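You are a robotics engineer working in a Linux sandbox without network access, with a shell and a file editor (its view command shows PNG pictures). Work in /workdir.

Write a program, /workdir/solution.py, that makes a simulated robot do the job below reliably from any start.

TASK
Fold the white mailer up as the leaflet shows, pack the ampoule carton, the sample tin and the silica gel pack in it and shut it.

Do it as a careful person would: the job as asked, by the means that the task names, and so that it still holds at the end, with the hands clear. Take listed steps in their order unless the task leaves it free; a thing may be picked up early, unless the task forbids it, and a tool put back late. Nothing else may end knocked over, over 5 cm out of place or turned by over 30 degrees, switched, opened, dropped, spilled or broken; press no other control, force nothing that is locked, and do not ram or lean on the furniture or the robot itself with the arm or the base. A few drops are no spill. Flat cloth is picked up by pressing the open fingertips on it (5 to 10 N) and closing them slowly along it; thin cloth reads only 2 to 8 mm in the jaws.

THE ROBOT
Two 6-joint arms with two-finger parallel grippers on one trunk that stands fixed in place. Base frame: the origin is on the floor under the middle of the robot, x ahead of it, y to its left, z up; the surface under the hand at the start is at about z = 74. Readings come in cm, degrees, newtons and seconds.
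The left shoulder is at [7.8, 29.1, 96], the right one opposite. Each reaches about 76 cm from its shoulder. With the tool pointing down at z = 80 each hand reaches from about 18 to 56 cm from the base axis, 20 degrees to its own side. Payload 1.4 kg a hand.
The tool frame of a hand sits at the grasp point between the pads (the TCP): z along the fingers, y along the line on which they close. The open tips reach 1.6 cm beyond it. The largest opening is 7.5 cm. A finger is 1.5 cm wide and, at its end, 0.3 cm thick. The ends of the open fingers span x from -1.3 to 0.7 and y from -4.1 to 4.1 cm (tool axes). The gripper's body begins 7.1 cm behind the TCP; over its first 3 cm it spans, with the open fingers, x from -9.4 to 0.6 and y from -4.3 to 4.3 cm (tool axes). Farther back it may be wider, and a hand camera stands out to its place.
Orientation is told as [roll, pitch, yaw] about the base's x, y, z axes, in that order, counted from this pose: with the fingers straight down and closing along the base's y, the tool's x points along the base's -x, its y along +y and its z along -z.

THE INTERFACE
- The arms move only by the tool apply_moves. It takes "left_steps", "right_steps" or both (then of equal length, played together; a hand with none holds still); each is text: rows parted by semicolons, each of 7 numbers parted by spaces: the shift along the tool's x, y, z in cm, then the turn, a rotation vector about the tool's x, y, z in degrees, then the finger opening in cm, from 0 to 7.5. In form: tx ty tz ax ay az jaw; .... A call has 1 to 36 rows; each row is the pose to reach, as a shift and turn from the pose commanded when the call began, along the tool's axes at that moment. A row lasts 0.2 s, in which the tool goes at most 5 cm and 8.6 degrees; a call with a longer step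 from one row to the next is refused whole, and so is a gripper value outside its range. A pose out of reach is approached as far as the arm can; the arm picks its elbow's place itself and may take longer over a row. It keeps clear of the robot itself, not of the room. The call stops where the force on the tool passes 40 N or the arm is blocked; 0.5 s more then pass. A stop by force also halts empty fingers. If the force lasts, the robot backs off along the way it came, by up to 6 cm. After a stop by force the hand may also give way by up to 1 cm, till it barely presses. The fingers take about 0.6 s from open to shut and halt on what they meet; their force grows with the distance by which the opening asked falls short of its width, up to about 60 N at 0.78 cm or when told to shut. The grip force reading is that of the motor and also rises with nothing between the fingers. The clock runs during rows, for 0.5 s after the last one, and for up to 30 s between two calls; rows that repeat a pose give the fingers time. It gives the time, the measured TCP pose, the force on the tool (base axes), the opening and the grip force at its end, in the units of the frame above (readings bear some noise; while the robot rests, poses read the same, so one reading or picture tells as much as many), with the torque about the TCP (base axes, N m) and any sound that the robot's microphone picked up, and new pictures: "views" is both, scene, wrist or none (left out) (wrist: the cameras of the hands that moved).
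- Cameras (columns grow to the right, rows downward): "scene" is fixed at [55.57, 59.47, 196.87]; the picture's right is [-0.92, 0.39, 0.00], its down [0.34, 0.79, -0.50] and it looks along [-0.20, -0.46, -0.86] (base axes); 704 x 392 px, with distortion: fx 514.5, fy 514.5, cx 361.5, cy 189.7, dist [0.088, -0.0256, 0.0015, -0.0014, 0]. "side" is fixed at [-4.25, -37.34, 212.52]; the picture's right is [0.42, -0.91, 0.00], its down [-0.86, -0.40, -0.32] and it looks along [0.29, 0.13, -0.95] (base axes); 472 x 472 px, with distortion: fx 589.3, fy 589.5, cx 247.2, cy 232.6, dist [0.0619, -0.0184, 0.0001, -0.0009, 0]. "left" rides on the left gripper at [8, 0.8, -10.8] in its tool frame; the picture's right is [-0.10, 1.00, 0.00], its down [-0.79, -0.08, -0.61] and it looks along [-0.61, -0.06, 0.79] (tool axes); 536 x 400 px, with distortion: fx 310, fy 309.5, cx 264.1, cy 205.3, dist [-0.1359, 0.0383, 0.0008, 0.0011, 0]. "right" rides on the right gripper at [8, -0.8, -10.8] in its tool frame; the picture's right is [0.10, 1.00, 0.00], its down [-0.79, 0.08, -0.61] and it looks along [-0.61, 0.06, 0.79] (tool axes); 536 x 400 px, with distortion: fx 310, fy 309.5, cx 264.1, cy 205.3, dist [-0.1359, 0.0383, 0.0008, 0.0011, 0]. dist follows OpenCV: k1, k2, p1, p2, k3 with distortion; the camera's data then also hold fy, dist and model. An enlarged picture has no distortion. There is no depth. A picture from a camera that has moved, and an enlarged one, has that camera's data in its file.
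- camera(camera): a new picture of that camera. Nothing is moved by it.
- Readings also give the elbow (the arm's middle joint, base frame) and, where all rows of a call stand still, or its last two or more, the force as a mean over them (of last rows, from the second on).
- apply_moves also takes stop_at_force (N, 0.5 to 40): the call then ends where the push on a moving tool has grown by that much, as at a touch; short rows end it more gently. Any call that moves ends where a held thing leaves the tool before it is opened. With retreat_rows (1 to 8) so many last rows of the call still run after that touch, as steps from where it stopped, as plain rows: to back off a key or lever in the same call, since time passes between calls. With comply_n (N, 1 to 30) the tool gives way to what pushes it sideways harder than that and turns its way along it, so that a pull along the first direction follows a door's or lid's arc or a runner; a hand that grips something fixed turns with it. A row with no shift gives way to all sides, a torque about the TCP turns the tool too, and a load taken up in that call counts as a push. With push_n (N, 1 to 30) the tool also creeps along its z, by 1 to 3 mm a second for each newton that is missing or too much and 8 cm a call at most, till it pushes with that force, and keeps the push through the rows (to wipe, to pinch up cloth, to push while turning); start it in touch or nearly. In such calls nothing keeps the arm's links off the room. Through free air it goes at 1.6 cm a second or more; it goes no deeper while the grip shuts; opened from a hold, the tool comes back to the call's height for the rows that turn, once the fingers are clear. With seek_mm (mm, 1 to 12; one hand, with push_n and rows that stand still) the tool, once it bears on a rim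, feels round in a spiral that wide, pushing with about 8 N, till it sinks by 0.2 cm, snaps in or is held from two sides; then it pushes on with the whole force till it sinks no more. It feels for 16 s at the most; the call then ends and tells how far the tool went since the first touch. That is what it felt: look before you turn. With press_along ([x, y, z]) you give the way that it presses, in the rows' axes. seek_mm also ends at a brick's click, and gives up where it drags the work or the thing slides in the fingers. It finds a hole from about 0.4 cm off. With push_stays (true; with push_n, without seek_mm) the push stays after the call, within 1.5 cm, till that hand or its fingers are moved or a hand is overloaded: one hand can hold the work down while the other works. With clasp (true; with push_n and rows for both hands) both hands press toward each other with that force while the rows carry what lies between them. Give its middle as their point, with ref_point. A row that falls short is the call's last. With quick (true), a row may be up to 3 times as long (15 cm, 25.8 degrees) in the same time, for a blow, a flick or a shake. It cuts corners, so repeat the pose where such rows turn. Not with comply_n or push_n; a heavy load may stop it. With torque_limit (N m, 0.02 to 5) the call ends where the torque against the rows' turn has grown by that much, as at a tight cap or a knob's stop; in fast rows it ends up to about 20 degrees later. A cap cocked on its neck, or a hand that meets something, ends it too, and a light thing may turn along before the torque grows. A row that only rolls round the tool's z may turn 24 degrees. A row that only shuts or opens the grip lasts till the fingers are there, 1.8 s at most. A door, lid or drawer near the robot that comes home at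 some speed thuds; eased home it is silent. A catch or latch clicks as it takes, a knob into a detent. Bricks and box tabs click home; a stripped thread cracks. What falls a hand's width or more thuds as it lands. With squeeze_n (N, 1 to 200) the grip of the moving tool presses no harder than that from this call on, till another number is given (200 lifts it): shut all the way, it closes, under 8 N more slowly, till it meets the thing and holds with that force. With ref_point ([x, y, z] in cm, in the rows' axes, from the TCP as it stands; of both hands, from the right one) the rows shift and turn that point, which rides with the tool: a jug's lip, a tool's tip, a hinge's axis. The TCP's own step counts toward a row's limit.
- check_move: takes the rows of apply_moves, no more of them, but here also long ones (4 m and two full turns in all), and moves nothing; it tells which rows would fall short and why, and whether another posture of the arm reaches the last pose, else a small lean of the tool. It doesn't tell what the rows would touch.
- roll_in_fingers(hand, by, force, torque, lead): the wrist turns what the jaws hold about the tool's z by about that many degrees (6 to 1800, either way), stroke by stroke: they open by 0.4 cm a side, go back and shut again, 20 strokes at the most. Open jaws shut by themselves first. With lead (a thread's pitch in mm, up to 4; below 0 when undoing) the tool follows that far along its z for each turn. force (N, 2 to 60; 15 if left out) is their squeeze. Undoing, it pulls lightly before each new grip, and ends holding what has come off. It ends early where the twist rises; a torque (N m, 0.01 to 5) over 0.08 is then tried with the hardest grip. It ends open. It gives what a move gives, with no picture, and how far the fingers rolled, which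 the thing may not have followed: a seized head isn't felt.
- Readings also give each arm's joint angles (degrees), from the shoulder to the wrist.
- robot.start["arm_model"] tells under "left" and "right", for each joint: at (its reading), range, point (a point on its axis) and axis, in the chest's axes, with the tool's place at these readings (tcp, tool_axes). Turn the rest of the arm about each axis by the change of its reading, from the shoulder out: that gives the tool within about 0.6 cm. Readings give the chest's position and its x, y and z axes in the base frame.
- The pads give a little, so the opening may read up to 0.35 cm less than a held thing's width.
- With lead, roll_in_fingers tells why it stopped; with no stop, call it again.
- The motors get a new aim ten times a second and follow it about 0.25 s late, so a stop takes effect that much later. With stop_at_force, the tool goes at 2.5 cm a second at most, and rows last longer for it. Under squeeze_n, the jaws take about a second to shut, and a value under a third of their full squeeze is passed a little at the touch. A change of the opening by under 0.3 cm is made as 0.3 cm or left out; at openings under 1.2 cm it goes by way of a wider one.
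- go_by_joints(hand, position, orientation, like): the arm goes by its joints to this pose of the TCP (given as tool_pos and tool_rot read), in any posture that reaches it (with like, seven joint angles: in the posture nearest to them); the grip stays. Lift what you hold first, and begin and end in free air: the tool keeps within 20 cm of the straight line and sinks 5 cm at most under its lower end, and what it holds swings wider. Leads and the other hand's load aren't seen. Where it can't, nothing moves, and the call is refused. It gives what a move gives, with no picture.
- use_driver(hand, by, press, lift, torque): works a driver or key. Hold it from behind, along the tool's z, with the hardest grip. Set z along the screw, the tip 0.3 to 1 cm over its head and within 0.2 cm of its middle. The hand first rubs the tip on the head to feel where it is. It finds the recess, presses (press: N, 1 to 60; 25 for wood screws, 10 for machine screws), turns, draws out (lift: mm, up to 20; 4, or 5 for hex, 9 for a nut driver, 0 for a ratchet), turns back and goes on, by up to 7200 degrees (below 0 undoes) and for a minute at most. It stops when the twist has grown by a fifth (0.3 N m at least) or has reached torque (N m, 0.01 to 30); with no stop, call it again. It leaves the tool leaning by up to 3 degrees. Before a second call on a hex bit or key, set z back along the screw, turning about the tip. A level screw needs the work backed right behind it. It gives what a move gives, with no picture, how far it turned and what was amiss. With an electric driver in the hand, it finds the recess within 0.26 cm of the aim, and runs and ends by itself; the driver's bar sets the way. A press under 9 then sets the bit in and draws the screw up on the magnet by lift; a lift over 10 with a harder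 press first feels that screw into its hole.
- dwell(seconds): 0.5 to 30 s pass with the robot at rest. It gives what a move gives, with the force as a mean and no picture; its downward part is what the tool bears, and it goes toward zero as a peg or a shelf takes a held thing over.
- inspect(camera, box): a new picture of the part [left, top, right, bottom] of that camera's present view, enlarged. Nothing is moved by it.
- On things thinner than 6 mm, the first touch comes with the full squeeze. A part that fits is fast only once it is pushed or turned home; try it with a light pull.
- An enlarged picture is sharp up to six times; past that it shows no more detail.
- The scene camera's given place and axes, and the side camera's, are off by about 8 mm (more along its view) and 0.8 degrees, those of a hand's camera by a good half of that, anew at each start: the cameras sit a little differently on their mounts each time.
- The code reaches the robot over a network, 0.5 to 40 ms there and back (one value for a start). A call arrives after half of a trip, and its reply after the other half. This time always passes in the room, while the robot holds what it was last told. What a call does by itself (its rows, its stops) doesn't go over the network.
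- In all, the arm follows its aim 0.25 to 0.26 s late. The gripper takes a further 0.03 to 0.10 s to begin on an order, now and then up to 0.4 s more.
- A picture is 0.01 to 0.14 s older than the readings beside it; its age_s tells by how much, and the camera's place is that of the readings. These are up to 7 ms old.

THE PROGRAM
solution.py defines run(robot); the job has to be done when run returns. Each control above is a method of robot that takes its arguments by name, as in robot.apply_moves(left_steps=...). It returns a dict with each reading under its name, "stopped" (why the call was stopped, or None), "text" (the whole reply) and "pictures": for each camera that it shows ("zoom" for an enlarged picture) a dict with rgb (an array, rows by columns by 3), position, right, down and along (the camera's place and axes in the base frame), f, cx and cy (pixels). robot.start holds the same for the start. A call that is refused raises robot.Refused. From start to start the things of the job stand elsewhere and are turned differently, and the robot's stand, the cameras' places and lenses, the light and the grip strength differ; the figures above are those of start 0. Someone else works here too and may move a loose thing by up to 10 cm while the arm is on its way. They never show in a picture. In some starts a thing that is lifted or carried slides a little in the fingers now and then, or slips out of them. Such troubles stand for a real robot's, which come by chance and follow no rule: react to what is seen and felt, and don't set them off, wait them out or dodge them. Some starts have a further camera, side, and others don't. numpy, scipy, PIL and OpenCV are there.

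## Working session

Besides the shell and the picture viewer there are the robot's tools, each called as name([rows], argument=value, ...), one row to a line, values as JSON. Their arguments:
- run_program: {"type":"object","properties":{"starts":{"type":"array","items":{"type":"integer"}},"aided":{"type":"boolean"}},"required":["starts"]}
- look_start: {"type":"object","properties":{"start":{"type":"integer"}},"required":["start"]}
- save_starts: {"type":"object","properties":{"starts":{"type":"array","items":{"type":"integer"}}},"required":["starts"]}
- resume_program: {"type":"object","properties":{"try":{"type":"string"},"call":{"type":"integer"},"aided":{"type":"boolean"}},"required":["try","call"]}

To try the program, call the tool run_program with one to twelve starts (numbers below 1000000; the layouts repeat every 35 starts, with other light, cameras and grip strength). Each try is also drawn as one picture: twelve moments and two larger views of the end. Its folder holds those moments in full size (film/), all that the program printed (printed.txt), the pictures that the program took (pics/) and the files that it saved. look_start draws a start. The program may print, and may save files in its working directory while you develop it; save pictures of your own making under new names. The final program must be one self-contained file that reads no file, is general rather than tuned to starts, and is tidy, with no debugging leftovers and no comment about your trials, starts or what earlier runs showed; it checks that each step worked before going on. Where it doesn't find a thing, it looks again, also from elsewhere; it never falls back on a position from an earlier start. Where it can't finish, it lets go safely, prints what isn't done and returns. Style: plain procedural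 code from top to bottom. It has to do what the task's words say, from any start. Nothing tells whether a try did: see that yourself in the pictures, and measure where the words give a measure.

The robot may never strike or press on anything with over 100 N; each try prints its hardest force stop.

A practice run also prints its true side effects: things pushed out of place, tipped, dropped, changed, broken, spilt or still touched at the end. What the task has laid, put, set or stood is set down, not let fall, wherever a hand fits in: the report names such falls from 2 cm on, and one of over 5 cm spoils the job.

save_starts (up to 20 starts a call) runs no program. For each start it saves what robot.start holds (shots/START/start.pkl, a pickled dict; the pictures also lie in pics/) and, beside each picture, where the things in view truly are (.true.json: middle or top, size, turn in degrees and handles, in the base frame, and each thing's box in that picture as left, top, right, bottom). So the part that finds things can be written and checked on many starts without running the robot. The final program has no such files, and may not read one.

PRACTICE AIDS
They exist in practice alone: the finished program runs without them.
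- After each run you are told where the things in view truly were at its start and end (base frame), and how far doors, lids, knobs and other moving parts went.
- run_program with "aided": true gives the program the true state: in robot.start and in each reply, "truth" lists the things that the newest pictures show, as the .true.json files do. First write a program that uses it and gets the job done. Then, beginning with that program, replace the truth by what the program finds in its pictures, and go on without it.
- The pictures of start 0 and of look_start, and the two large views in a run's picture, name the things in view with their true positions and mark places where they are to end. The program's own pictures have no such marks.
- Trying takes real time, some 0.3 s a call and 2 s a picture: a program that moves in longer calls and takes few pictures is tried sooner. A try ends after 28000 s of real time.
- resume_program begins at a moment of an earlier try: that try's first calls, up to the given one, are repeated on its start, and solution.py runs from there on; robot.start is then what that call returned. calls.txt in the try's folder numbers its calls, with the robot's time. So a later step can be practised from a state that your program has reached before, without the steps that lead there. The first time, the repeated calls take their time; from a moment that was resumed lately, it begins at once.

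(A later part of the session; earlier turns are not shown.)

run_program(starts=[111,112,118,119,120,121,122,123], aided=true)

```text
start 111: the program ran to its end; ended at 886 s after 601 calls; force stops 0; side effects: none; picture: runs/114_start111/film.png
truly, at the start (base frame, cm): white mailer middle [33.2, 6.2, 74.1], turned -159.0 degrees; ampoule carton middle [25.1, 27.0, 74.8], turned -23.0 degrees; white mailer inside top [33.3, 5.8, 74.3], turned -159.0 degrees; sample tin middle [52.0, 25.6, 74.8], turned -148.0 degrees; silica gel pack middle [26.7, -29.8, 74.8], turned -104.0 degrees; white mailer right back ear middle [25.6, -6.4, 74.1], turned to 0.0 degrees (shut 90.0, open 0.0); white mailer right outer wall middle [21.4, 1.6, 74.1], turned to -0.0 degrees (shut 90.0, open 0.0); white mailer back wall middle [36.5, -2.4, 74.1], turned to -0.0 degrees (shut 90.0, open 0.0); white mailer right wall top middle [18.1, 0.3, 74.1], turned to -0.0 degrees (shut 90.0, open 0.0); white mailer right lid wing middle [29.9, -14.6, 74.1], turned to 0.0 degrees (shut 90.0, open 0.0); white mailer front wall middle [29.9, 14.7, 74.1], turned to 0.0 degrees (shut 90.0, open 0.0); white mailer right inner wall middle [14.8, -1.0, 74.1], turned to -0.0 degrees (shut 90.0, open 0.0); white mailer left front ear middle [40.7, 18.8, 74.1], turned to -0.0 degrees (shut 90.0, open 0.0); white mailer lid middle [39.7, -10.8, 74.1], turned to -0.0 degrees (shut 90.0, open 0.0); white mailer right front ear middle [19.1, 10.4, 74.1], turned to -0.0 degrees (shut 90.0, open 0.0); white mailer left outer wall middle [44.9, 10.7, 74.1], turned to -0.0 degrees (shut 90.0, open 0.0)
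truly, at the end (base frame, cm): white mailer middle [33.9, 2.8, 74.1], turned -89.0 degrees; ampoule carton middle [34.3, 1.9, 75.1], turned 1.0 degrees; white mailer inside top [34.3, 2.8, 74.3], turned -89.0 degrees; silica gel pack middle [34.3, -2.2, 75.1], turned 2.0 degrees; white mailer left wall top middle [33.7, 11.8, 80.7], turned to 82.2 degrees (shut 90.0, open 0.0); white mailer right wall top middle [34.2, -6.2, 80.7], turned to 81.4 degrees (shut 90.0, open 0.0); white mailer left outer wall middle [33.7, 12.1, 77.4], turned to 89.6 degrees (shut 90.0, open 0.0); white mailer right front ear middle [30.9, -6.3, 77.3], turned to 89.5 degrees (shut 90.0, open 0.0); white mailer left front ear middle [30.4, 11.7, 77.3], turned to 89.5 degrees (shut 90.0, open 0.0); white mailer left inner wall middle [33.7, 11.4, 77.5], turned to 97.1 degrees (shut 90.0, open 0.0); white mailer right outer wall middle [34.2, -6.6, 77.4], turned to 89.6 degrees (shut 90.0, open 0.0); white mailer left lid wing middle [33.8, 10.4, 78.1], turned to 103.2 degrees (shut 90.0, open 0.0); white mailer right lid wing middle [34.2, -5.3, 78.0], turned to 91.3 degrees (shut 90.0, open 0.0); white mailer right inner wall middle [34.2, -5.8, 77.6], turned to 97.9 degrees (shut 90.0, open 0.0); white mailer left back ear middle [36.9, 11.9, 77.2], turned to 89.5 degrees (shut 90.0, open 0.0); white mailer right back ear middle [37.4, -6.1, 77.2], turned to 89.5 degrees (shut 90.0, open 0.0)
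truly, parts that move: white mailer right back ear turns from 90 (shut) to 0 (open) degrees: 0 at the start, -78.9 to 152.1 on the way, 89.5 at the end; white mailer right outer wall turns from 90 (shut) to 0 (open) degrees: -0 at the start, -0 to 91.7 on the way, 89.6 at the end; white mailer back wall turns from 90 (shut) to 0 (open) degrees: -0 at the start, -0.5 to 161.8 on the way, 91.2 at the end; white mailer right wall top turns from 90 (shut) to 0 (open) degrees: -0 at the start, -0.1 to 99 on the way, 81.4 at the end; white mailer right lid wing turns from 90 (shut) to 0 (open) degrees: 0 at the start, -0.1 to 172 on the way, 91.3 at the end; white mailer front wall turns from 90 (shut) to 0 (open) degrees: 0 at the start, 0 to 160.6 on the way, 89.2 at the end; white mailer right inner wall turns from 90 (shut) to 0 (open) degrees: -0 at the start, -0 to 106.8 on the way, 97.9 at the end; white mailer left front ear turns from 90 (shut) to 0 (open) degrees: -0 at the start, -75.7 to 151.6 on the way, 89.5 at the end
DONE locked 10 t 884.9

start 112: the program ran to its end; ended at 43 s after 27 calls; force stops 0; side effects: none; picture: runs/114_start112/film.png
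truly, at the start (base frame, cm): white mailer middle [30.2, 10.3, 74.1], turned -104.0 degrees; ampoule carton middle [54.9, 26.9, 74.8], turned 107.0 degrees; white mailer inside top [30.6, 10.2, 74.3], turned -104.0 degrees; sample tin middle [40.1, 41.4, 74.8], turned 130.0 degrees; silica gel pack middle [33.8, -24.9, 74.8], turned 64.0 degrees; white mailer right outer wall middle [27.1, -1.9, 74.1], turned to -0.0 degrees (shut 90.0, open 0.0); white mailer right wall top middle [26.2, -5.4, 74.1], turned to 0.0 degrees (shut 90.0, open 0.0); white mailer right front ear middle [18.6, 1.3, 74.1], turned to -0.0 degrees (shut 90.0, open 0.0); white mailer right inner wall middle [25.3, -8.8, 74.1], turned to 0.0 degrees (shut 90.0, open 0.0); white mailer right back ear middle [36.1, -3.2, 74.1], turned to 0.0 degrees (shut 90.0, open 0.0); white mailer front wall middle [21.4, 12.6, 74.1], turned to 0.0 degrees (shut 90.0, open 0.0); white mailer back wall middle [39.1, 8.0, 74.1], turned to -0.0 degrees (shut 90.0, open 0.0); white mailer left outer wall middle [33.4, 22.5, 74.1], turned to -0.0 degrees (shut 90.0, open 0.0); white mailer left wall top middle [34.3, 26.0, 74.1], turned to 0.0 degrees (shut 90.0, open 0.0); white mailer right lid wing middle [45.2, -4.5, 74.1], turned to 0.0 degrees (shut 90.0, open 0.0); white mailer left inner wall middle [35.2, 29.4, 74.1], turned to 0.0 degrees (shut 90.0, open 0.0)
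truly, at the end (base frame, cm): white mailer middle [30.2, 10.3, 74.1], turned -104.0 degrees; ampoule carton middle [44.4, 31.8, 74.8], turned 140.0 degrees; white mailer inside top [30.6, 10.2, 74.3], turned -104.0 degrees; sample tin middle [40.1, 41.4, 74.8], turned 130.0 degrees; silica gel pack middle [33.8, -24.9, 74.8], turned 64.0 degrees; white mailer left inner wall middle [35.2, 29.4, 74.1], turned to 0.0 degrees (shut 90.0, open 0.0); white mailer left wall top middle [34.3, 26.0, 74.1], turned to 0.0 degrees (shut 90.0, open 0.0); white mailer left outer wall middle [33.4, 22.5, 74.1], turned to -0.0 degrees (shut 90.0, open 0.0); white mailer left back ear middle [41.9, 19.3, 74.1], turned to 0.0 degrees (shut 90.0, open 0.0); white mailer left front ear middle [24.4, 23.8, 74.1], turned to -0.0 degrees (shut 90.0, open 0.0); white mailer left lid wing middle [50.5, 16.0, 74.1], turned to 0.0 degrees (shut 90.0, open 0.0); white mailer back wall middle [39.1, 8.0, 74.1], turned to -0.0 degrees (shut 90.0, open 0.0); white mailer front wall middle [21.4, 12.6, 74.1], turned to 0.0 degrees (shut 90.0, open 0.0); white mailer lid middle [47.8, 5.8, 74.1], turned to -0.0 degrees (shut 90.0, open 0.0); white mailer right inner wall middle [25.3, -8.8, 74.1], turned to 0.0 degrees (shut 90.0, open 0.0); white mailer tuck flap middle [56.1, 3.6, 74.1], turned to -0.0 degrees (shut 90.0, open 0.0)
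truly, parts that move: white mailer right outer wall turns from 90 (shut) to 0 (open) degrees: -0 at the start, -0 to -0 on the way, -0 at the end; white mailer right wall top turns from 90 (shut) to 0 (open) degrees: 0 at the start, 0 to 0 on the way, 0 at the end; white mailer right front ear turns from 90 (shut) to 0 (open) degrees: -0 at the start, -0 to -0 on the way, -0 at the end; white mailer right inner wall turns from 90 (shut) to 0 (open) degrees: 0 at the start, 0 to 0 on the way, 0 at the end; white mailer right back ear turns from 90 (shut) to 0 (open) degrees: 0 at the start, 0 to 0 on the way, 0 at the end; white mailer front wall turns from 90 (shut) to 0 (open) degrees: 0 at the start, 0 to 0 on the way, 0 at the end; white mailer back wall turns from 90 (shut) to 0 (open) degrees: -0 at the start, -0 to -0 on the way, -0 at the end; white mailer left outer wall turns from 90 (shut) to 0 (open) degrees: -0 at the start, -0 to -0 on the way, -0 at the end
[('lay_out', 1465), ('make_room', 1447), ('<genexpr>', 1447), ('move_aside', 1351), ('carry', 1318), ('move', 2230), ('move', 321), ('send', 2243), ('send', 2203), ('send', 272)] stopped in row 15 (left hand): the held thing left the tool; the commanded pose is now the measured one

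start 118: the program ran to its end; ended at 886 s after 607 calls; force stops 0; side effects: none; picture: runs/114_start118/film.png
truly, at the start (base frame, cm): white mailer middle [55.9, -1.7, 74.1], turned 132.0 degrees; ampoule carton middle [34.7, 20.3, 74.8], turned 37.0 degrees; white mailer inside top [55.6, -2.0, 74.3], turned 132.0 degrees; sample tin middle [48.8, 30.4, 74.8], turned -175.0 degrees; silica gel pack middle [41.3, -37.9, 74.8], turned -25.0 degrees; white mailer right inner wall middle [42.7, 12.9, 74.1], turned to 0.0 degrees (shut 90.0, open 0.0); white mailer right wall top middle [45.0, 10.3, 74.1], turned to 0.0 degrees (shut 90.0, open 0.0); white mailer right outer wall middle [47.5, 7.6, 74.1], turned to -0.0 degrees (shut 90.0, open 0.0); white mailer right back ear middle [41.4, 0.8, 74.1], turned to 0.0 degrees (shut 90.0, open 0.0); white mailer right front ear middle [54.8, 13.0, 74.1], turned to -0.0 degrees (shut 90.0, open 0.0); white mailer right lid wing middle [35.3, -6.1, 74.1], turned to 0.0 degrees (shut 90.0, open 0.0); white mailer tuck flap middle [36.1, -19.7, 74.1], turned to -0.0 degrees (shut 90.0, open 0.0); white mailer lid middle [42.5, -13.9, 74.1], turned to -0.0 degrees (shut 90.0, open 0.0); white mailer back wall middle [49.2, -7.9, 74.1], turned to -0.0 degrees (shut 90.0, open 0.0); white mailer front wall middle [62.7, 4.4, 74.1], turned to 0.0 degrees (shut 90.0, open 0.0); white mailer left lid wing middle [49.6, -21.8, 74.1], turned to 0.0 degrees (shut 90.0, open 0.0)
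truly, at the end (base frame, cm): white mailer middle [34.1, 0.2, 74.1], turned -87.0 degrees; ampoule carton middle [34.6, -0.6, 75.1], turned 4.0 degrees; white mailer inside top [34.5, 0.2, 74.3], turned -87.0 degrees; sample tin middle [34.1, 4.2, 75.1], turned 99.0 degrees; silica gel pack middle [34.8, -4.9, 75.1], turned 4.0 degrees; white mailer left wall top middle [33.7, 9.2, 80.7], turned to 81.8 degrees (shut 90.0, open 0.0); white mailer right wall top middle [34.5, -8.8, 80.7], turned to 81.3 degrees (shut 90.0, open 0.0); white mailer right front ear middle [31.2, -8.9, 77.3], turned to 89.5 degrees (shut 90.0, open 0.0); white mailer left outer wall middle [33.7, 9.6, 77.4], turned to 89.6 degrees (shut 90.0, open 0.0); white mailer left front ear middle [30.4, 9.1, 77.3], turned to 89.5 degrees (shut 90.0, open 0.0); white mailer left inner wall middle [33.8, 8.8, 77.5], turned to 97.5 degrees (shut 90.0, open 0.0); white mailer right outer wall middle [34.6, -9.1, 77.4], turned to 89.6 degrees (shut 90.0, open 0.0); white mailer left lid wing middle [33.8, 7.9, 78.2], turned to 103.2 degrees (shut 90.0, open 0.0); white mailer right lid wing middle [34.5, -7.9, 78.1], turned to 91.3 degrees (shut 90.0, open 0.0); white mailer right inner wall middle [34.5, -8.4, 77.6], turned to 98.0 degrees (shut 90.0, open 0.0); white mailer left back ear middle [36.9, 9.4, 77.2], turned to 89.5 degrees (shut 90.0, open 0.0)
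truly, parts that move: white mailer right inner wall turns from 90 (shut) to 0 (open) degrees: 0 at the start, 0 to 109 on the way, 98 at the end; white mailer right wall top turns from 90 (shut) to 0 (open) degrees: 0 at the start, -0.2 to 99.1 on the way, 81.3 at the end; white mailer right outer wall turns from 90 (shut) to 0 (open) degrees: -0 at the start, -0 to 91.3 on the way, 89.6 at the end; white mailer right back ear turns from 90 (shut) to 0 (open) degrees: 0 at the start, -78.9 to 151.7 on the way, 89.5 at the end; white mailer right front ear turns from 90 (shut) to 0 (open) degrees: -0 at the start, -76.7 to 157.1 on the way, 89.5 at the end; white mailer right lid wing turns from 90 (shut) to 0 (open) degrees: 0 at the start, -0.1 to 172 on the way, 91.3 at the end; white mailer tuck flap turns from 90 (shut) to 0 (open) degrees: -0 at the start, -0 to 125.3 on the way, 89.6 at the end; white mailer lid turns from 90 (shut) to 0 (open) degrees: -0 at the start, -72.3 to 91.3 on the way, 90 at the end
DONE locked 10 t 884.4

start 119: the program ran to its end; ended at 845 s after 561 calls; force stops 0; side effects: none; picture: runs/114_start119/film.png
truly, at the start (base frame, cm): white mailer middle [39.9, 5.2, 74.1], turned -103.0 degrees; ampoule carton middle [31.9, 33.5, 74.8], turned -79.0 degrees; white mailer inside top [40.2, 5.1, 74.3], turned -103.0 degrees; sample tin middle [47.5, 35.1, 74.8], turned 150.0 degrees; silica gel pack middle [46.1, -19.6, 74.8], turned 163.0 degrees; white mailer left front ear middle [33.7, 18.6, 74.1], turned to -0.0 degrees (shut 90.0, open 0.0); white mailer left outer wall middle [42.7, 17.5, 74.1], turned to -0.0 degrees (shut 90.0, open 0.0); white mailer left wall top middle [43.5, 21.0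, 74.1], turned to 0.0 degrees (shut 90.0, open 0.0); white mailer left inner wall middle [44.3, 24.4, 74.1], turned to 0.0 degrees (shut 90.0, open 0.0); white mailer right front ear middle [28.4, -4.0, 74.1], turned to -0.0 degrees (shut 90.0, open 0.0); white mailer front wall middle [31.0, 7.3, 74.1], turned to 0.0 degrees (shut 90.0, open 0.0); white mailer right outer wall middle [37.0, -7.0, 74.1], turned to -0.0 degrees (shut 90.0, open 0.0); white mailer right wall top middle [36.2, -10.5, 74.1], turned to 0.0 degrees (shut 90.0, open 0.0); white mailer right inner wall middle [35.4, -14.0, 74.1], turned to 0.0 degrees (shut 90.0, open 0.0); white mailer left back ear middle [51.3, 14.5, 74.1], turned to 0.0 degrees (shut 90.0, open 0.0); white mailer right back ear middle [46.0, -8.1, 74.1], turned to 0.0 degrees (shut 90.0, open 0.0)
truly, at the end (base frame, cm): white mailer middle [34.3, 2.5, 74.1], turned -87.0 degrees; ampoule carton middle [34.4, 1.3, 75.1], turned -178.0 degrees; white mailer inside top [34.7, 2.6, 74.3], turned -87.0 degrees; sample tin middle [34.2, 5.9, 75.1], turned 62.0 degrees; silica gel pack middle [34.5, -2.7, 75.1], turned -177.0 degrees; white mailer left wall top middle [33.8, 11.6, 80.7], turned to 81.4 degrees (shut 90.0, open 0.0); white mailer right wall top middle [34.7, -6.5, 80.7], turned to 81.5 degrees (shut 90.0, open 0.0); white mailer left outer wall middle [33.8, 11.9, 77.4], turned to 89.6 degrees (shut 90.0, open 0.0); white mailer left front ear middle [30.5, 11.4, 77.3], turned to 89.5 degrees (shut 90.0, open 0.0); white mailer left inner wall middle [33.9, 11.2, 77.6], turned to 97.8 degrees (shut 90.0, open 0.0); white mailer right front ear middle [31.4, -6.6, 77.3], turned to 89.5 degrees (shut 90.0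, open 0.0); white mailer left lid wing middle [34.0, 10.2, 78.1], turned to 103.2 degrees (shut 90.0, open 0.0); white mailer right outer wall middle [34.7, -6.8, 77.4], turned to 89.6 degrees (shut 90.0, open 0.0); white mailer right lid wing middle [34.7, -5.6, 78.0], turned to 90.8 degrees (shut 90.0, open 0.0); white mailer right inner wall middle [34.6, -6.1, 77.6], turned to 97.8 degrees (shut 90.0, open 0.0); white mailer left back ear middle [37.1, 11.7, 77.2], turned to 89.5 degrees (shut 90.0, open 0.0)
truly, parts that move: white mailer left front ear turns from 90 (shut) to 0 (open) degrees: -0 at the start, -77.3 to 153.7 on the way, 89.5 at the end; white mailer left outer wall turns from 90 (shut) to 0 (open) degrees: -0 at the start, -0.4 to 90.4 on the way, 89.6 at the end; white mailer left wall top turns from 90 (shut) to 0 (open) degrees: 0 at the start, 0 to 99.3 on the way, 81.4 at the end; white mailer left inner wall turns from 90 (shut) to 0 (open) degrees: 0 at the start, 0 to 105.4 on the way, 97.8 at the end; white mailer right front ear turns from 90 (shut) to 0 (open) degrees: -0 at the start, -77.3 to 157 on the way, 89.5 at the end; white mailer front wall turns from 90 (shut) to 0 (open) degrees: 0 at the start, 0 to 161 on the way, 89.2 at the end; white mailer right outer wall turns from 90 (shut) to 0 (open) degrees: -0 at the start, -0 to 90.4 on the way, 89.6 at the end; white mailer right wall top turns from 90 (shut) to 0 (open) degrees: 0 at the start, -0.3 to 98.8 on the way, 81.5 at the end
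DONE locked 10 t 843.3

start 120: the program ran to its end; ended at 54 s after 42 calls; force stops 0; side effects: none; picture: runs/114_start120/film.png
truly, at the start (base frame, cm): white mailer middle [39.4, -7.2, 74.1], turned -108.0 degrees; ampoule carton middle [36.9, 23.5, 74.8], turned -46.0 degrees; white mailer inside top [39.7, -7.3, 74.3], turned -108.0 degrees; sample tin middle [48.9, 21.9, 74.8], turned 163.0 degrees; silica gel pack middle [41.5, -35.3, 74.8], turned 13.0 degrees; white mailer right outer wall middle [35.5, -19.2, 74.1], turned to -0.0 degrees (shut 90.0, open 0.0); white mailer right wall top middle [34.4, -22.6, 74.1], turned to 0.0 degrees (shut 90.0, open 0.0); white mailer right front ear middle [27.2, -15.5, 74.1], turned to -0.0 degrees (shut 90.0, open 0.0); white mailer right inner wall middle [33.4, -26.0, 74.1], turned to 0.0 degrees (shut 90.0, open 0.0); white mailer right back ear middle [44.4, -21.0, 74.1], turned to 0.0 degrees (shut 90.0, open 0.0); white mailer left front ear middle [34.3, 6.6, 74.1], turned to -0.0 degrees (shut 90.0, open 0.0); white mailer left inner wall middle [45.3, 11.6, 74.1], turned to 0.0 degrees (shut 90.0, open 0.0); white mailer left wall top middle [44.3, 8.2, 74.1], turned to 0.0 degrees (shut 90.0, open 0.0); white mailer left outer wall middle [43.2, 4.8, 74.1], turned to -0.0 degrees (shut 90.0, open 0.0); white mailer front wall middle [30.7, -4.4, 74.1], turned to 0.0 degrees (shut 90.0, open 0.0); white mailer back wall middle [48.1, -10.0, 74.1], turned to -0.0 degrees (shut 90.0, open 0.0)
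truly, at the end (base frame, cm): white mailer middle [39.4, -7.2, 74.1], turned -108.0 degrees; ampoule carton middle [36.9, 23.5, 74.8], turned -46.0 degrees; white mailer inside top [39.7, -7.3, 74.3], turned -108.0 degrees; sample tin middle [48.9, 21.9, 74.8], turned 163.0 degrees; silica gel pack middle [41.5, -35.3, 74.8], turned 13.0 degrees; white mailer right inner wall middle [33.4, -26.0, 74.1], turned to 0.0 degrees (shut 90.0, open 0.0); white mailer right wall top middle [34.4, -22.6, 74.1], turned to 0.0 degrees (shut 90.0, open 0.0); white mailer right outer wall middle [35.5, -19.2, 74.1], turned to -0.0 degrees (shut 90.0, open 0.0); white mailer right front ear middle [27.2, -15.5, 74.1], turned to -0.0 degrees (shut 90.0, open 0.0); white mailer right back ear middle [44.4, -21.0, 74.1], turned to 0.0 degrees (shut 90.0, open 0.0); white mailer left front ear middle [34.3, 6.6, 74.1], turned to -0.0 degrees (shut 90.0, open 0.0); white mailer left inner wall middle [45.3, 11.6, 74.1], turned to 0.0 degrees (shut 90.0, open 0.0); white mailer front wall middle [30.7, -4.4, 74.1], turned to 0.0 degrees (shut 90.0, open 0.0); white mailer left wall top middle [44.3, 8.2, 74.1], turned to 0.0 degrees (shut 90.0, open 0.0); white mailer right lid wing middle [53.5, -22.8, 74.1], turned to 0.0 degrees (shut 90.0, open 0.0); white mailer left outer wall middle [43.2, 4.8, 74.1], turned to -0.0 degrees (shut 90.0, open 0.0)
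truly, parts that move: white mailer right outer wall turns from 90 (shut) to 0 (open) degrees: -0 at the start, -0 to -0 on the way, -0 at the end; white mailer right wall top turns from 90 (shut) to 0 (open) degrees: 0 at the start, 0 to 0 on the way, 0 at the end; white mailer right front ear turns from 90 (shut) to 0 (open) degrees: -0 at the start, -0 to -0 on the way, -0 at the end; white mailer right inner wall turns from 90 (shut) to 0 (open) degrees: 0 at the start, 0 to 0 on the way, 0 at the end; white mailer right back ear turns from 90 (shut) to 0 (open) degrees: 0 at the start, 0 to 0 on the way, 0 at the end; white mailer left front ear turns from 90 (shut) to 0 (open) degrees: -0 at the start, -0 to -0 on the way, -0 at the end; white mailer left inner wall turns from 90 (shut) to 0 (open) degrees: 0 at the start, 0 to 0 on the way, 0 at the end; white mailer left wall top turns from 90 (shut) to 0 (open) degrees: 0 at the start, 0 to 0 on the way, 0 at the end
[('get_bearings', 1202)] the mailer and the three things to pack were not all found

start 121: the program ran to its end; ended at 848 s after 585 calls; force stops 0; side effects: none; picture: runs/114_start121/film.png
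truly, at the start (base frame, cm): white mailer middle [30.8, 1.6, 74.1], turned -105.0 degrees; ampoule carton middle [38.5, 41.9, 74.8], turned -137.0 degrees; white mailer inside top [31.2, 1.5, 74.3], turned -105.0 degrees; sample tin middle [28.8, 34.2, 74.8], turned 52.0 degrees; silica gel pack middle [27.1, -41.6, 74.8], turned -128.0 degrees; white mailer left inner wall middle [35.8, 20.7, 74.1], turned to 0.0 degrees (shut 90.0, open 0.0); white mailer right outer wall middle [27.6, -10.6, 74.1], turned to -0.0 degrees (shut 90.0, open 0.0); white mailer left wall top middle [34.9, 17.3, 74.1], turned to 0.0 degrees (shut 90.0, open 0.0); white mailer left outer wall middle [34.0, 13.8, 74.1], turned to -0.0 degrees (shut 90.0, open 0.0); white mailer right wall top middle [26.7, -14.0, 74.1], turned to 0.0 degrees (shut 90.0, open 0.0); white mailer right front ear middle [19.1, -7.3, 74.1], turned to -0.0 degrees (shut 90.0, open 0.0); white mailer right back ear middle [36.6, -11.9, 74.1], turned to 0.0 degrees (shut 90.0, open 0.0); white mailer left front ear middle [25.0, 15.1, 74.1], turned to -0.0 degrees (shut 90.0, open 0.0); white mailer right inner wall middle [25.8, -17.5, 74.1], turned to 0.0 degrees (shut 90.0, open 0.0); white mailer front wall middle [22.0, 3.9, 74.1], turned to 0.0 degrees (shut 90.0, open 0.0); white mailer back wall middle [39.7, -0.7, 74.1], turned to -0.0 degrees (shut 90.0, open 0.0)
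truly, at the end (base frame, cm): white mailer middle [36.4, 3.0, 74.1], turned -82.0 degrees; ampoule carton middle [36.5, 2.1, 75.1], turned -174.0 degrees; sample tin middle [35.8, 6.5, 75.1], turned -71.0 degrees; silica gel pack middle [37.1, -1.9, 75.1], turned 7.0 degrees; white mailer left wall top middle [35.1, 11.9, 80.7], turned to 81.7 degrees (shut 90.0, open 0.0); white mailer right wall top middle [37.7, -5.9, 80.7], turned to 80.6 degrees (shut 90.0, open 0.0); white mailer left outer wall middle [35.1, 12.3, 77.4], turned to 89.6 degrees (shut 90.0, open 0.0); white mailer right front ear middle [34.5, -6.4, 77.3], turned to 89.5 degrees (shut 90.0, open 0.0); white mailer left inner wall middle [35.2, 11.6, 77.5], turned to 97.6 degrees (shut 90.0, open 0.0); white mailer left front ear middle [31.9, 11.5, 77.3], turned to 89.5 degrees (shut 90.0, open 0.0); white mailer left lid wing middle [35.4, 10.6, 78.1], turned to 103.2 degrees (shut 90.0, open 0.0); white mailer right outer wall middle [37.8, -6.2, 77.4], turned to 89.6 degrees (shut 90.0, open 0.0); white mailer left back ear middle [38.3, 12.4, 77.2], turned to 89.5 degrees (shut 90.0, open 0.0); white mailer right lid wing middle [37.7, -5.0, 78.0], turned to 92.1 degrees (shut 90.0, open 0.0); white mailer right inner wall middle [37.7, -5.5, 77.6], turned to 98.7 degrees (shut 90.0, open 0.0); white mailer right back ear middle [40.9, -5.4, 77.2], turned to 89.5 degrees (shut 90.0, open 0.0)
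truly, parts that move: white mailer left inner wall turns from 90 (shut) to 0 (open) degrees: 0 at the start, 0 to 104.3 on the way, 97.6 at the end; white mailer right outer wall turns from 90 (shut) to 0 (open) degrees: -0 at the start, -0 to 92.3 on the way, 89.6 at the end; white mailer left wall top turns from 90 (shut) to 0 (open) degrees: 0 at the start, 0 to 99.3 on the way, 81.7 at the end; white mailer left outer wall turns from 90 (shut) to 0 (open) degrees: -0 at the start, -0 to 90.4 on the way, 89.6 at the end; white mailer right wall top turns from 90 (shut) to 0 (open) degrees: 0 at the start, 0 to 99.1 on the way, 80.6 at the end; white mailer right front ear turns from 90 (shut) to 0 (open) degrees: -0 at the start, -76.4 to 158.6 on the way, 89.5 at the end; white mailer right back ear turns from 90 (shut) to 0 (open) degrees: 0 at the start, -78.9 to 152.7 on the way, 89.5 at the end; white mailer left front ear turns from 90 (shut) to 0 (open) degrees: -0 at the start, -76.4 to 153.6 on the way, 89.5 at the end
33 raise_side/fold_side t468 [ 38.1   4.7 -92.1] 358/481  feR90(true 100) beR91(true 101) 
packing the carton: the carton slipped out of the fingers
DONE locked 10 t 846.4

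start 122: the program ran to its end; ended at 887 s after 604 calls; force stops 0; side effects: none; picture: runs/114_start122/film.png
truly, at the start (base frame, cm): white mailer middle [35.9, 9.6, 74.1], turned -84.0 degrees; ampoule carton middle [22.9, 36.8, 74.8], turned -123.0 degrees; white mailer inside top [36.3, 9.6, 74.3], turned -84.0 degrees; sample tin middle [34.4, 42.9, 74.8], turned -160.0 degrees; silica gel pack middle [31.1, -20.4, 74.8], turned 106.0 degrees; white mailer right front ear middle [28.0, -2.8, 74.1], turned to -0.0 degrees (shut 90.0, open 0.0); white mailer front wall middle [26.8, 8.7, 74.1], turned to 0.0 degrees (shut 90.0, open 0.0); white mailer left inner wall middle [34.0, 29.2, 74.1], turned to 0.0 degrees (shut 90.0, open 0.0); white mailer right outer wall middle [37.1, -2.9, 74.1], turned to -0.0 degrees (shut 90.0, open 0.0); white mailer left wall top middle [34.3, 25.7, 74.1], turned to 0.0 degrees (shut 90.0, open 0.0); white mailer right wall top middle [37.5, -6.5, 74.1], turned to 0.0 degrees (shut 90.0, open 0.0); white mailer left outer wall middle [34.7, 22.1, 74.1], turned to -0.0 degrees (shut 90.0, open 0.0); white mailer right inner wall middle [37.8, -10.0, 74.1], turned to 0.0 degrees (shut 90.0, open 0.0); white mailer left back ear middle [43.7, 22.0, 74.1], turned to 0.0 degrees (shut 90.0, open 0.0); white mailer left front ear middle [25.8, 20.3, 74.1], turned to -0.0 degrees (shut 90.0, open 0.0); white mailer right back ear middle [46.0, -1.1, 74.1], turned to 0.0 degrees (shut 90.0, open 0.0)
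truly, at the end (base frame, cm): white mailer middle [35.2, 2.4, 74.1], turned -89.0 degrees; ampoule carton middle [35.5, 1.0, 75.1], turned -180.0 degrees; sample tin middle [35.2, 6.3, 75.1], turned 77.0 degrees; silica gel pack middle [35.5, -3.1, 75.1], turned -180.0 degrees; white mailer left wall top middle [35.1, 11.4, 80.7], turned to 81.3 degrees (shut 90.0, open 0.0); white mailer right wall top middle [35.3, -6.7, 80.7], turned to 81.6 degrees (shut 90.0, open 0.0); white mailer right front ear middle [32.0, -6.7, 77.3], turned to 89.5 degrees (shut 90.0, open 0.0); white mailer left outer wall middle [35.1, 11.7, 77.4], turned to 89.6 degrees (shut 90.0, open 0.0); white mailer left front ear middle [31.7, 11.3, 77.3], turned to 89.5 degrees (shut 90.0, open 0.0); white mailer right outer wall middle [35.3, -7.0, 77.4], turned to 89.6 degrees (shut 90.0, open 0.0); white mailer left inner wall middle [35.1, 11.0, 77.6], turned to 98.0 degrees (shut 90.0, open 0.0); white mailer right lid wing middle [35.4, -5.8, 78.0], turned to 91.6 degrees (shut 90.0, open 0.0); white mailer right inner wall middle [35.3, -6.3, 77.6], turned to 97.7 degrees (shut 90.0, open 0.0); white mailer left lid wing middle [35.1, 10.0, 78.1], turned to 103.2 degrees (shut 90.0, open 0.0); white mailer left back ear middle [38.3, 11.4, 77.2], turned to 89.5 degrees (shut 90.0, open 0.0); white mailer right back ear middle [38.5, -6.6, 77.2], turned to 89.5 degrees (shut 90.0, open 0.0)
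truly, parts that move: white mailer right front ear turns from 90 (shut) to 0 (open) degrees: -0 at the start, -74.2 to 154.5 on the way, 89.5 at the end; white mailer front wall turns from 90 (shut) to 0 (open) degrees: 0 at the start, 0 to 160.2 on the way, 89.2 at the end; white mailer left inner wall turns from 90 (shut) to 0 (open) degrees: 0 at the start, -0.1 to 109.2 on the way, 98 at the end; white mailer right outer wall turns from 90 (shut) to 0 (open) degrees: -0 at the start, -0 to 90.4 on the way, 89.6 at the end; white mailer left wall top turns from 90 (shut) to 0 (open) degrees: 0 at the start, 0 to 98.9 on the way, 81.3 at the end; white mailer right wall top turns from 90 (shut) to 0 (open) degrees: 0 at the start, 0 to 99 on the way, 81.6 at the end; white mailer left outer wall turns from 90 (shut) to 0 (open) degrees: -0 at the start, -0.1 to 90.4 on the way, 89.6 at the end; white mailer right inner wall turns from 90 (shut) to 0 (open) degrees: 0 at the start, 0 to 100.2 on the way, 97.7 at the end
packing the carton: left hand out of reach, approached as far as the arm can: row 3 (row 3: the arm would meet the robot's body; short by 1.1 cm and 1.0 degrees)
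packing the tin: stopped in row 8 (left hand): the held thing left the tool; the commanded pose is now the measured one
DONE locked 10 t 885.4

start 123: the program ran to its end; ended at 787 s after 539 calls; force stops 0; side effects: none; picture: runs/114_start123/film.png
truly, at the start (base frame, cm): white mailer middle [44.6, 10.8, 74.1], turned -44.0 degrees; ampoule carton middle [34.4, 35.0, 74.8], turned 19.0 degrees; white mailer inside top [44.9, 11.0, 74.3], turned -44.0 degrees; sample tin middle [24.2, 39.6, 74.8], turned -129.0 degrees; silica gel pack middle [38.6, -30.9, 74.8], turned 120.0 degrees; white mailer front wall middle [38.3, 4.2, 74.1], turned to 0.0 degrees (shut 90.0, open 0.0); white mailer left front ear middle [30.0, 12.4, 74.1], turned to -0.0 degrees (shut 90.0, open 0.0); white mailer left inner wall middle [30.5, 24.5, 74.1], turned to 0.0 degrees (shut 90.0, open 0.0); white mailer right front ear middle [46.7, -3.8, 74.1], turned to -0.0 degrees (shut 90.0, open 0.0); white mailer left wall top middle [33.0, 22.0, 74.1], turned to 0.0 degrees (shut 90.0, open 0.0); white mailer left outer wall middle [35.6, 19.5, 74.1], turned to -0.0 degrees (shut 90.0, open 0.0); white mailer left back ear middle [42.6, 25.3, 74.1], turned to 0.0 degrees (shut 90.0, open 0.0); white mailer right outer wall middle [53.7, 2.0, 74.1], turned to -0.0 degrees (shut 90.0, open 0.0); white mailer left lid wing middle [49.7, 31.2, 74.1], turned to 0.0 degrees (shut 90.0, open 0.0); white mailer right wall top middle [56.3, -0.5, 74.1], turned to 0.0 degrees (shut 90.0, open 0.0); white mailer back wall middle [51.0, 17.3, 74.1], turned to -0.0 degrees (shut 90.0, open 0.0)
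truly, at the end (base frame, cm): white mailer middle [39.1, 4.4, 74.1], turned -93.0 degrees; ampoule carton middle [39.3, 3.6, 75.1], turned -4.0 degrees; white mailer inside top [39.5, 4.4, 74.3], turned -93.0 degrees; sample tin middle [24.2, 39.6, 74.8], turned -129.0 degrees; silica gel pack middle [38.6, -30.9, 74.8], turned 120.0 degrees; white mailer left wall top middle [39.6, 13.4, 80.7], turned to 81.0 degrees (shut 90.0, open 0.0); white mailer left front ear middle [36.2, 13.6, 77.3], turned to 89.5 degrees (shut 90.0, open 0.0); white mailer left lid wing middle [48.4, 14.4, 85.9], turned to 23.0 degrees (shut 90.0, open 0.0); white mailer left outer wall middle [39.6, 13.8, 77.4], turned to 89.6 degrees (shut 90.0, open 0.0); white mailer left inner wall middle [39.5, 13.0, 77.6], turned to 98.3 degrees (shut 90.0, open 0.0); white mailer left back ear middle [42.9, 13.2, 77.3], turned to 89.5 degrees (shut 90.0, open 0.0); white mailer right wall top middle [38.6, -4.6, 80.7], turned to 80.6 degrees (shut 90.0, open 0.0); white mailer right lid wing middle [48.0, -6.7, 85.3], turned to 1.1 degrees (shut 90.0, open 0.0); white mailer front wall middle [33.1, 4.7, 77.4], turned to 89.0 degrees (shut 90.0, open 0.0); white mailer right front ear middle [35.3, -4.4, 77.3], turned to 89.5 degrees (shut 90.0, open 0.0); white mailer right outer wall middle [38.6, -4.9, 77.4], turned to 89.6 degrees (shut 90.0, open 0.0)
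truly, parts that move: white mailer front wall turns from 90 (shut) to 0 (open) degrees: 0 at the start, 0 to 160.9 on the way, 89 at the end; white mailer left front ear turns from 90 (shut) to 0 (open) degrees: -0 at the start, -76.6 to 151.1 on the way, 89.5 at the end; white mailer left inner wall turns from 90 (shut) to 0 (open) degrees: 0 at the start, 0 to 108.2 on the way, 98.3 at the end; white mailer right front ear turns from 90 (shut) to 0 (open) degrees: -0 at the start, -76.6 to 156 on the way, 89.5 at the end; white mailer left wall top turns from 90 (shut) to 0 (open) degrees: 0 at the start, 0 to 97.3 on the way, 81 at the end; white mailer left outer wall turns from 90 (shut) to 0 (open) degrees: -0 at the start, -0.4 to 90.4 on the way, 89.6 at the end; white mailer left back ear turns from 90 (shut) to 0 (open) degrees: 0 at the start, -78.2 to 151.9 on the way, 89.5 at the end; white mailer right outer wall turns from 90 (shut) to 0 (open) degrees: -0 at the start, -0 to 91.9 on the way, 89.6 at the end
packing the tin: left hand out of reach, approached as far as the arm can: row 4 (row 4: the arm would meet the robot's body; short by 0.6 cm and 0.0 degrees)
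packing the tin: left hand out of reach, approached as far as the arm can: row 4 (row 4: the arm would meet the robot's body; short by 0.5 cm and 0.0 degrees)
packing the tin: left hand out of reach, approached as far as the arm can: row 4 (row 4: the arm would meet the robot's body; short by 0.4 cm and 0.0 degrees)
packing the tin: left hand out of reach, approached as far as the arm can: row 4 (row 4: the arm would meet the robot's body; short by 0.4 cm and 0.0 degrees)
[('pack', 1876)] the tin did not get into the tray
```

```bash
cd /workdir; cat src/table.py; cat runs/114_start120/detail.txt | cut -c1-200; grep -E "TROUBLE|pick_up" runs/114_start12[23]/detail.txt | cut -c1-260 | head -14
```

```text
# ---------------------------------------------------------------- what lies on the table
CELL = 0.5
CORNER = np.array([10.0, -66.0])
CELLS = CORNER + CELL * np.dstack(np.mgrid[:160, :264])
MIDDLE = (np.abs(CELLS - (45, 0)) < (15, 35)).all(2)


def from_above(shot, image, points):
    """The image's values at points on or over the table; NaN where the shot does not show them."""
    pixels, inside = project(shot, points)
    pixels = pixels.astype(np.float32)
    values = cv2.remap(image, pixels, None, cv2.INTER_LINEAR)
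    values[~inside | (cv2.remap(shot["hidden"], pixels, None, cv2.INTER_NEAREST) > 0)] = np.nan
    return values


def at_height(points, height):
    return np.concatenate([points, np.full((*points.shape[:-1], 1), TABLE + height)], -1)


def table_tone(shot):
    """The tint and the brightness that the bare table has in a shot."""
    tint, light = (from_above(shot, shot[key], at_height(CELLS, 0))[MIDDLE] for key in ("tint", "light"))
    bright = light > 0.6 * np.nanpercentile(light, 75)
    bare = bright & (tint < np.percentile(tint[bright], 15) + 0.12)
    return np.median(tint[bare]), np.median(light[bare])


def blank_mask(heading, margin=0):
    """The flat blank's cells around the middle of its base."""
    points = CELL * np.dstack(np.mgrid[-72:73, -72:73]) @ turn(Z, heading)[:2, :2]
    mask = cv2.morphologyEx((panel_at(points) >= 0).astype(np.uint8), cv2.MORPH_CLOSE, np.ones((3, 3)))
    return distance_to(mask) <= margin


def distance_to(mask):
    return CELL * cv2.distanceTransform((mask == 0).astype(np.uint8), cv2.DIST_L2, 5)


def blank_scores(shot, headings):
    """How well the flat blank fits a shot, for each heading and each cell."""
    white = np.nan_to_num(1 - 2 * np.clip(np.abs(from_above(shot, shot["white"], at_height(CELLS, CARD)) - 1), 0, 1))
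    return np.array([cv2.filter2D(white, -1, (2.5 * blank_mask(heading) - 1.5 * blank_mask(heading, 3)).astype(np.float32),
                                  borderType=cv2.BORDER_CONSTANT) for heading in headings])


def best_place(scores, headings):
    k, i, j = np.unravel_index(scores.argmax(), scores.shape)
    return np.r_[CELLS[i, j], headings[k]]


def find_blank(shots):
    """Roughly where the flat blank lies, however it is turned."""
    headings, total = np.arange(-180, 180, 6), 0
    for shot in shots:
        total = total + maximum_filter(blank_scores(shot, headings), (3, 13, 13), mode=("wrap", "nearest", "nearest"))
    return best_place(uniform_filter(total, (3, 9, 9), mode=("wrap", "nearest", "nearest")), headings)


def seeming_place(shot):
    """Where the blank seems to lie in a shot whose camera may be several cm and degrees off."""
    headings = S["box"][2] + np.arange(-10, 11, 2)
    scores = blank_scores(shot, headings)
    scores[:, np.abs(CELLS - S["box"][:2]).max(2) > 7] = -np.inf
    return best_place(scores, headings)


def map_table(shots):
    """Find the table's edges and what stands in the way of the blank and the hands."""
    brown = lit = 0
    for shot in shots:
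        white, light = (from_above(shot, shot[key], at_height(CELLS, 0)) for key in ("white", "light"))
        light /= table_tone(shot)[1]
        brown = brown + ((white < 0.3) & (light > 0.3))
        lit = lit + ((np.abs(white + 0.1) < 0.45) & (light > 0.7))
    lit = cv2.morphologyEx((lit > 0).astype(np.uint8), cv2.MORPH_OPEN, np.ones((4, 4)))
    rows, columns = np.nonzero(lit.sum(1) * CELL > 15)[0], np.nonzero(lit.sum(0) * CELL > 12)[0]
    S["edges"] = CELLS[[rows[0], rows[-1]], [columns[0], columns[-1]]]
    covered = (brown == 0) & ~drawn(blank_mask(S["box"][2], 1), S["box"]) & on_table(CELLS, 0)
    covered = cv2.morphologyEx(covered.astype(np.uint8), cv2.MORPH_OPEN, np.ones((15, 15)))
    beyond = (CELLS[..., 0] > S["edges"][1, 0] + 1) | (CELLS[..., 1] < S["edges"][0, 1] - 3)
    S["room"] = distance_to((covered > 0) | beyond)


def on_table(points, margin):
    return ((points >= S["edges"][0] + margin) & (points <= S["edges"][1] - margin)).all(-1)


def drawn(mask, place):
    """The table's cells that a mask covers when its middle is at place."""
    offset = (place[:2] - CORNER) / CELL - np.array(mask.shape) // 2
    return cv2.warpAffine(mask.astype(np.uint8), np.array([[1, 0, offset[1]], [0, 1, offset[0]]]), CELLS.shape[1::-1]) > 0


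def value_at(cells, points):
    i, j = np.moveaxis(np.clip((points[..., :2] - CORNER) / CELL + 0.5, 0, np.array(cells.shape) - 1).astype(int), -1, 0)
    return cells[i, j]


# The things to pack: length, width, and between which values of whiteness their own colour lies.
THINGS = {"carton": (7.0, 4.2, 2.0, 20), "gel pack": (5.0, 3.2, -20, -1.2), "tin": (4.6, 4.6, 0.45, 2.5)}
THICK = 1.7


def outside_of(name, place, points):
    """How far points lie outside the footprint of a thing."""
    local = (points[..., :2] - place[:2]) @ turn(Z, place[2])[:2, :2]
    if name == "tin":
        return np.linalg.norm(local, axis=-1) - THINGS[name][0] / 2
    over = np.abs(local) - np.array(THINGS[name][:2]) / 2
    return np.linalg.norm(over.clip(0), axis=-1) + over.max(-1).clip(None, 0)


def patch_of(middle, reach, cell):
    count = int(reach / cell)
    return np.asarray(middle)[:2] + cell * np.dstack(np.mgrid[-count:count + 1, -count:count + 1])


def match_thing(name, shots, cells, headings):
    """The place among cells at which a thing's colour and footprint fit the shots best, and how well (up to 1)."""
    solid = own = seen = 0
    for shot in shots:
        foot, top = (from_above(shot, shot["white"], at_height(cells, height)) for height in (0, THICK))
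        foot = top if name == "tin" else foot  # its bright side mirrors the table
        shown = np.isfinite(foot + top)
        solid = solid + (np.minimum(np.abs(foot + 0.1), np.abs(top + 0.1)) > 0.45)
        own = own + shown * (top > THINGS[name][2]) * (top < THINGS[name][3])
        seen = seen + shown
    solid, own = (np.float32(count / np.maximum(seen, 1)) for count in (solid, own))

    def mean(values, mask):
        return cv2.filter2D(values, -1, np.float32(mask / mask.sum()), borderType=cv2.BORDER_CONSTANT)

    scores, around = [], patch_of((0, 0), 5.5, cells[1, 0, 0] - cells[0, 0, 0])
    for heading in headings:
        out = outside_of(name, (0, 0, heading), around)
        contrast = mean(solid, out < 0) - mean(np.where(seen > 0, solid, np.float32(0.6)), (out > 0) & (out < 1.2))
        scores.append(contrast * (mean(own, out < 0) * contrast.clip(0) if name == "tin" else (5 * mean(own, out < 0)).clip(0, 1)))
    scores = np.array(scores) * on_table(cells, 0) * (value_at(S["room"], cells) > 0)
    for other, place in S["things"].items():
        if other != name:
            scores *= outside_of(other, place, cells) > 1
    k, i, j = np.unravel_index(scores.argmax(), scores.shape)
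    return np.r_[cells[i, j], headings[k]], scores.max()


def find_thing(name, shots):
    """Bring a thing's place in S["things"] up to date. Gives whether the shots show it."""
    place, _ = match_thing(name, shots, CELLS, np.arange(0, 1 if name == "tin" else 180, 15))
    headings = place[2] + (np.zeros(1) if name == "tin" else np.arange(-21, 22, 1.5))
    place, fit = match_thing(name, shots, patch_of(place, 7, 0.1), headings)
    if fit > 0.4:
        S["things"][name] = place
    return fit > 0.4
   add_sightings t25 [4 4 0] of 9 off [-1.33  0.35  0.34] misfit [0.7 0.9 0.3 0.5 0.5 0.7 0.6 0.6]
   add_sightings t54 [4 4 0] of 9 off [-1.28  0.39  0.48] misfit [0.7 1.1 0.2 0.6 0.4 0.9 0.6 0.7 0.9 0.5 0.5 0.6 0.9 0.2 0.9 0.7]
runs/114_start122/detail.txt:   pick_up t39 ('gel pack', (270, 15, 0), 4.91, 74.59, array([-0.4,  0.8,  0.4]))
runs/114_start122/detail.txt:TROUBLE t 578.9 [('send', 2243), ('move', 321), ('move', 2230), ('pick_up', 1300)] ["left hand out of reach, approached as far as the arm can: row 3 (row 3: the arm would meet the robot's body; short by 1.1 cm and 1.0 degrees)"] {'
runs/114_start122/detail.txt:   pick_up TROUBLE left hand out of reach, approached as far as the arm can: row 3 (row 3: the arm would meet the robot's body; short by 1.1 cm and 1.0 degrees)
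runs/114_start122/detail.txt:   pick_up t621 ('carton', (0, 5, 0), 4.13, 74.83, array([ 0.3, -1. , -0.2]))
runs/114_start122/detail.txt:   pick_up t659 ('tin', (20, 15, 0), 4.52, 74.78, array([-0.7,  0.7,  0. ]))
runs/114_start122/detail.txt:TROUBLE t 661.5 [('send', 2243), ('move', 321), ('move', 2230), ('carry', 1318)] ['stopped in row 8 (left hand): the held thing left the tool; the commanded pose is now the measured one'] {'left': (array([-31.8,  -3.3,   4.3]), arr
runs/114_start122/detail.txt:   pick_up t702 ('tin', (20, 15, 0), 4.49, 74.4, array([-0.2, -0.6,  1.5]))
runs/114_start122/detail.txt:   pick_up t739 ('gel pack', (270, 15, 0), 4.95, 74.47, array([0.2, 0.2, 0.5]))
runs/114_start123/detail.txt:   pick_up t39 ('carton', (0, 15, 0), 4.1, 74.55, array([ 0.2, -0.6,  0.2]))
runs/114_start123/detail.txt:   pick_up t605 ('carton', (0, 15, 0), 4.14, 74.45, array([0.6, 0.1, 0. ]))
runs/114_start123/detail.txt:TROUBLE t 639.6 [('send', 2243), ('move', 321), ('move', 2230), ('pick_up', 1301)] [] {'left': (array([-34.2, -16.8,   1.6]), array([ 0.9, -0.5, -0.2])), 'right': (array([ 33.1, -10.8,  25.7]), array([-0.2,  0.2, -0.2]))}
runs/114_start123/detail.txt:   pick_up TROUBLE left hand out of reach, approached as far as the arm can: row 4 (row 4: the arm would meet the robot's body; short by 0.6 cm and 0.0 degrees)
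runs/114_start123/detail.txt:TROUBLE t 679.0 [('send', 2243), ('move', 321), ('move', 2230), ('pick_up', 1301)] [] {'left': (array([-34. , -16.9,   1.5]), array([-0.2, -0.3,  0.5])), 'right': (array([ 33.3, -10.7,  25.8]), array([ 0.4, -0.2, -0.1]))}
runs/114_start123/detail.txt:   pick_up TROUBLE left hand out of reach, approached as far as the arm can: row 4 (row 4: the arm would meet the robot's body; short by 0.5 cm and 0.0 degrees)
```

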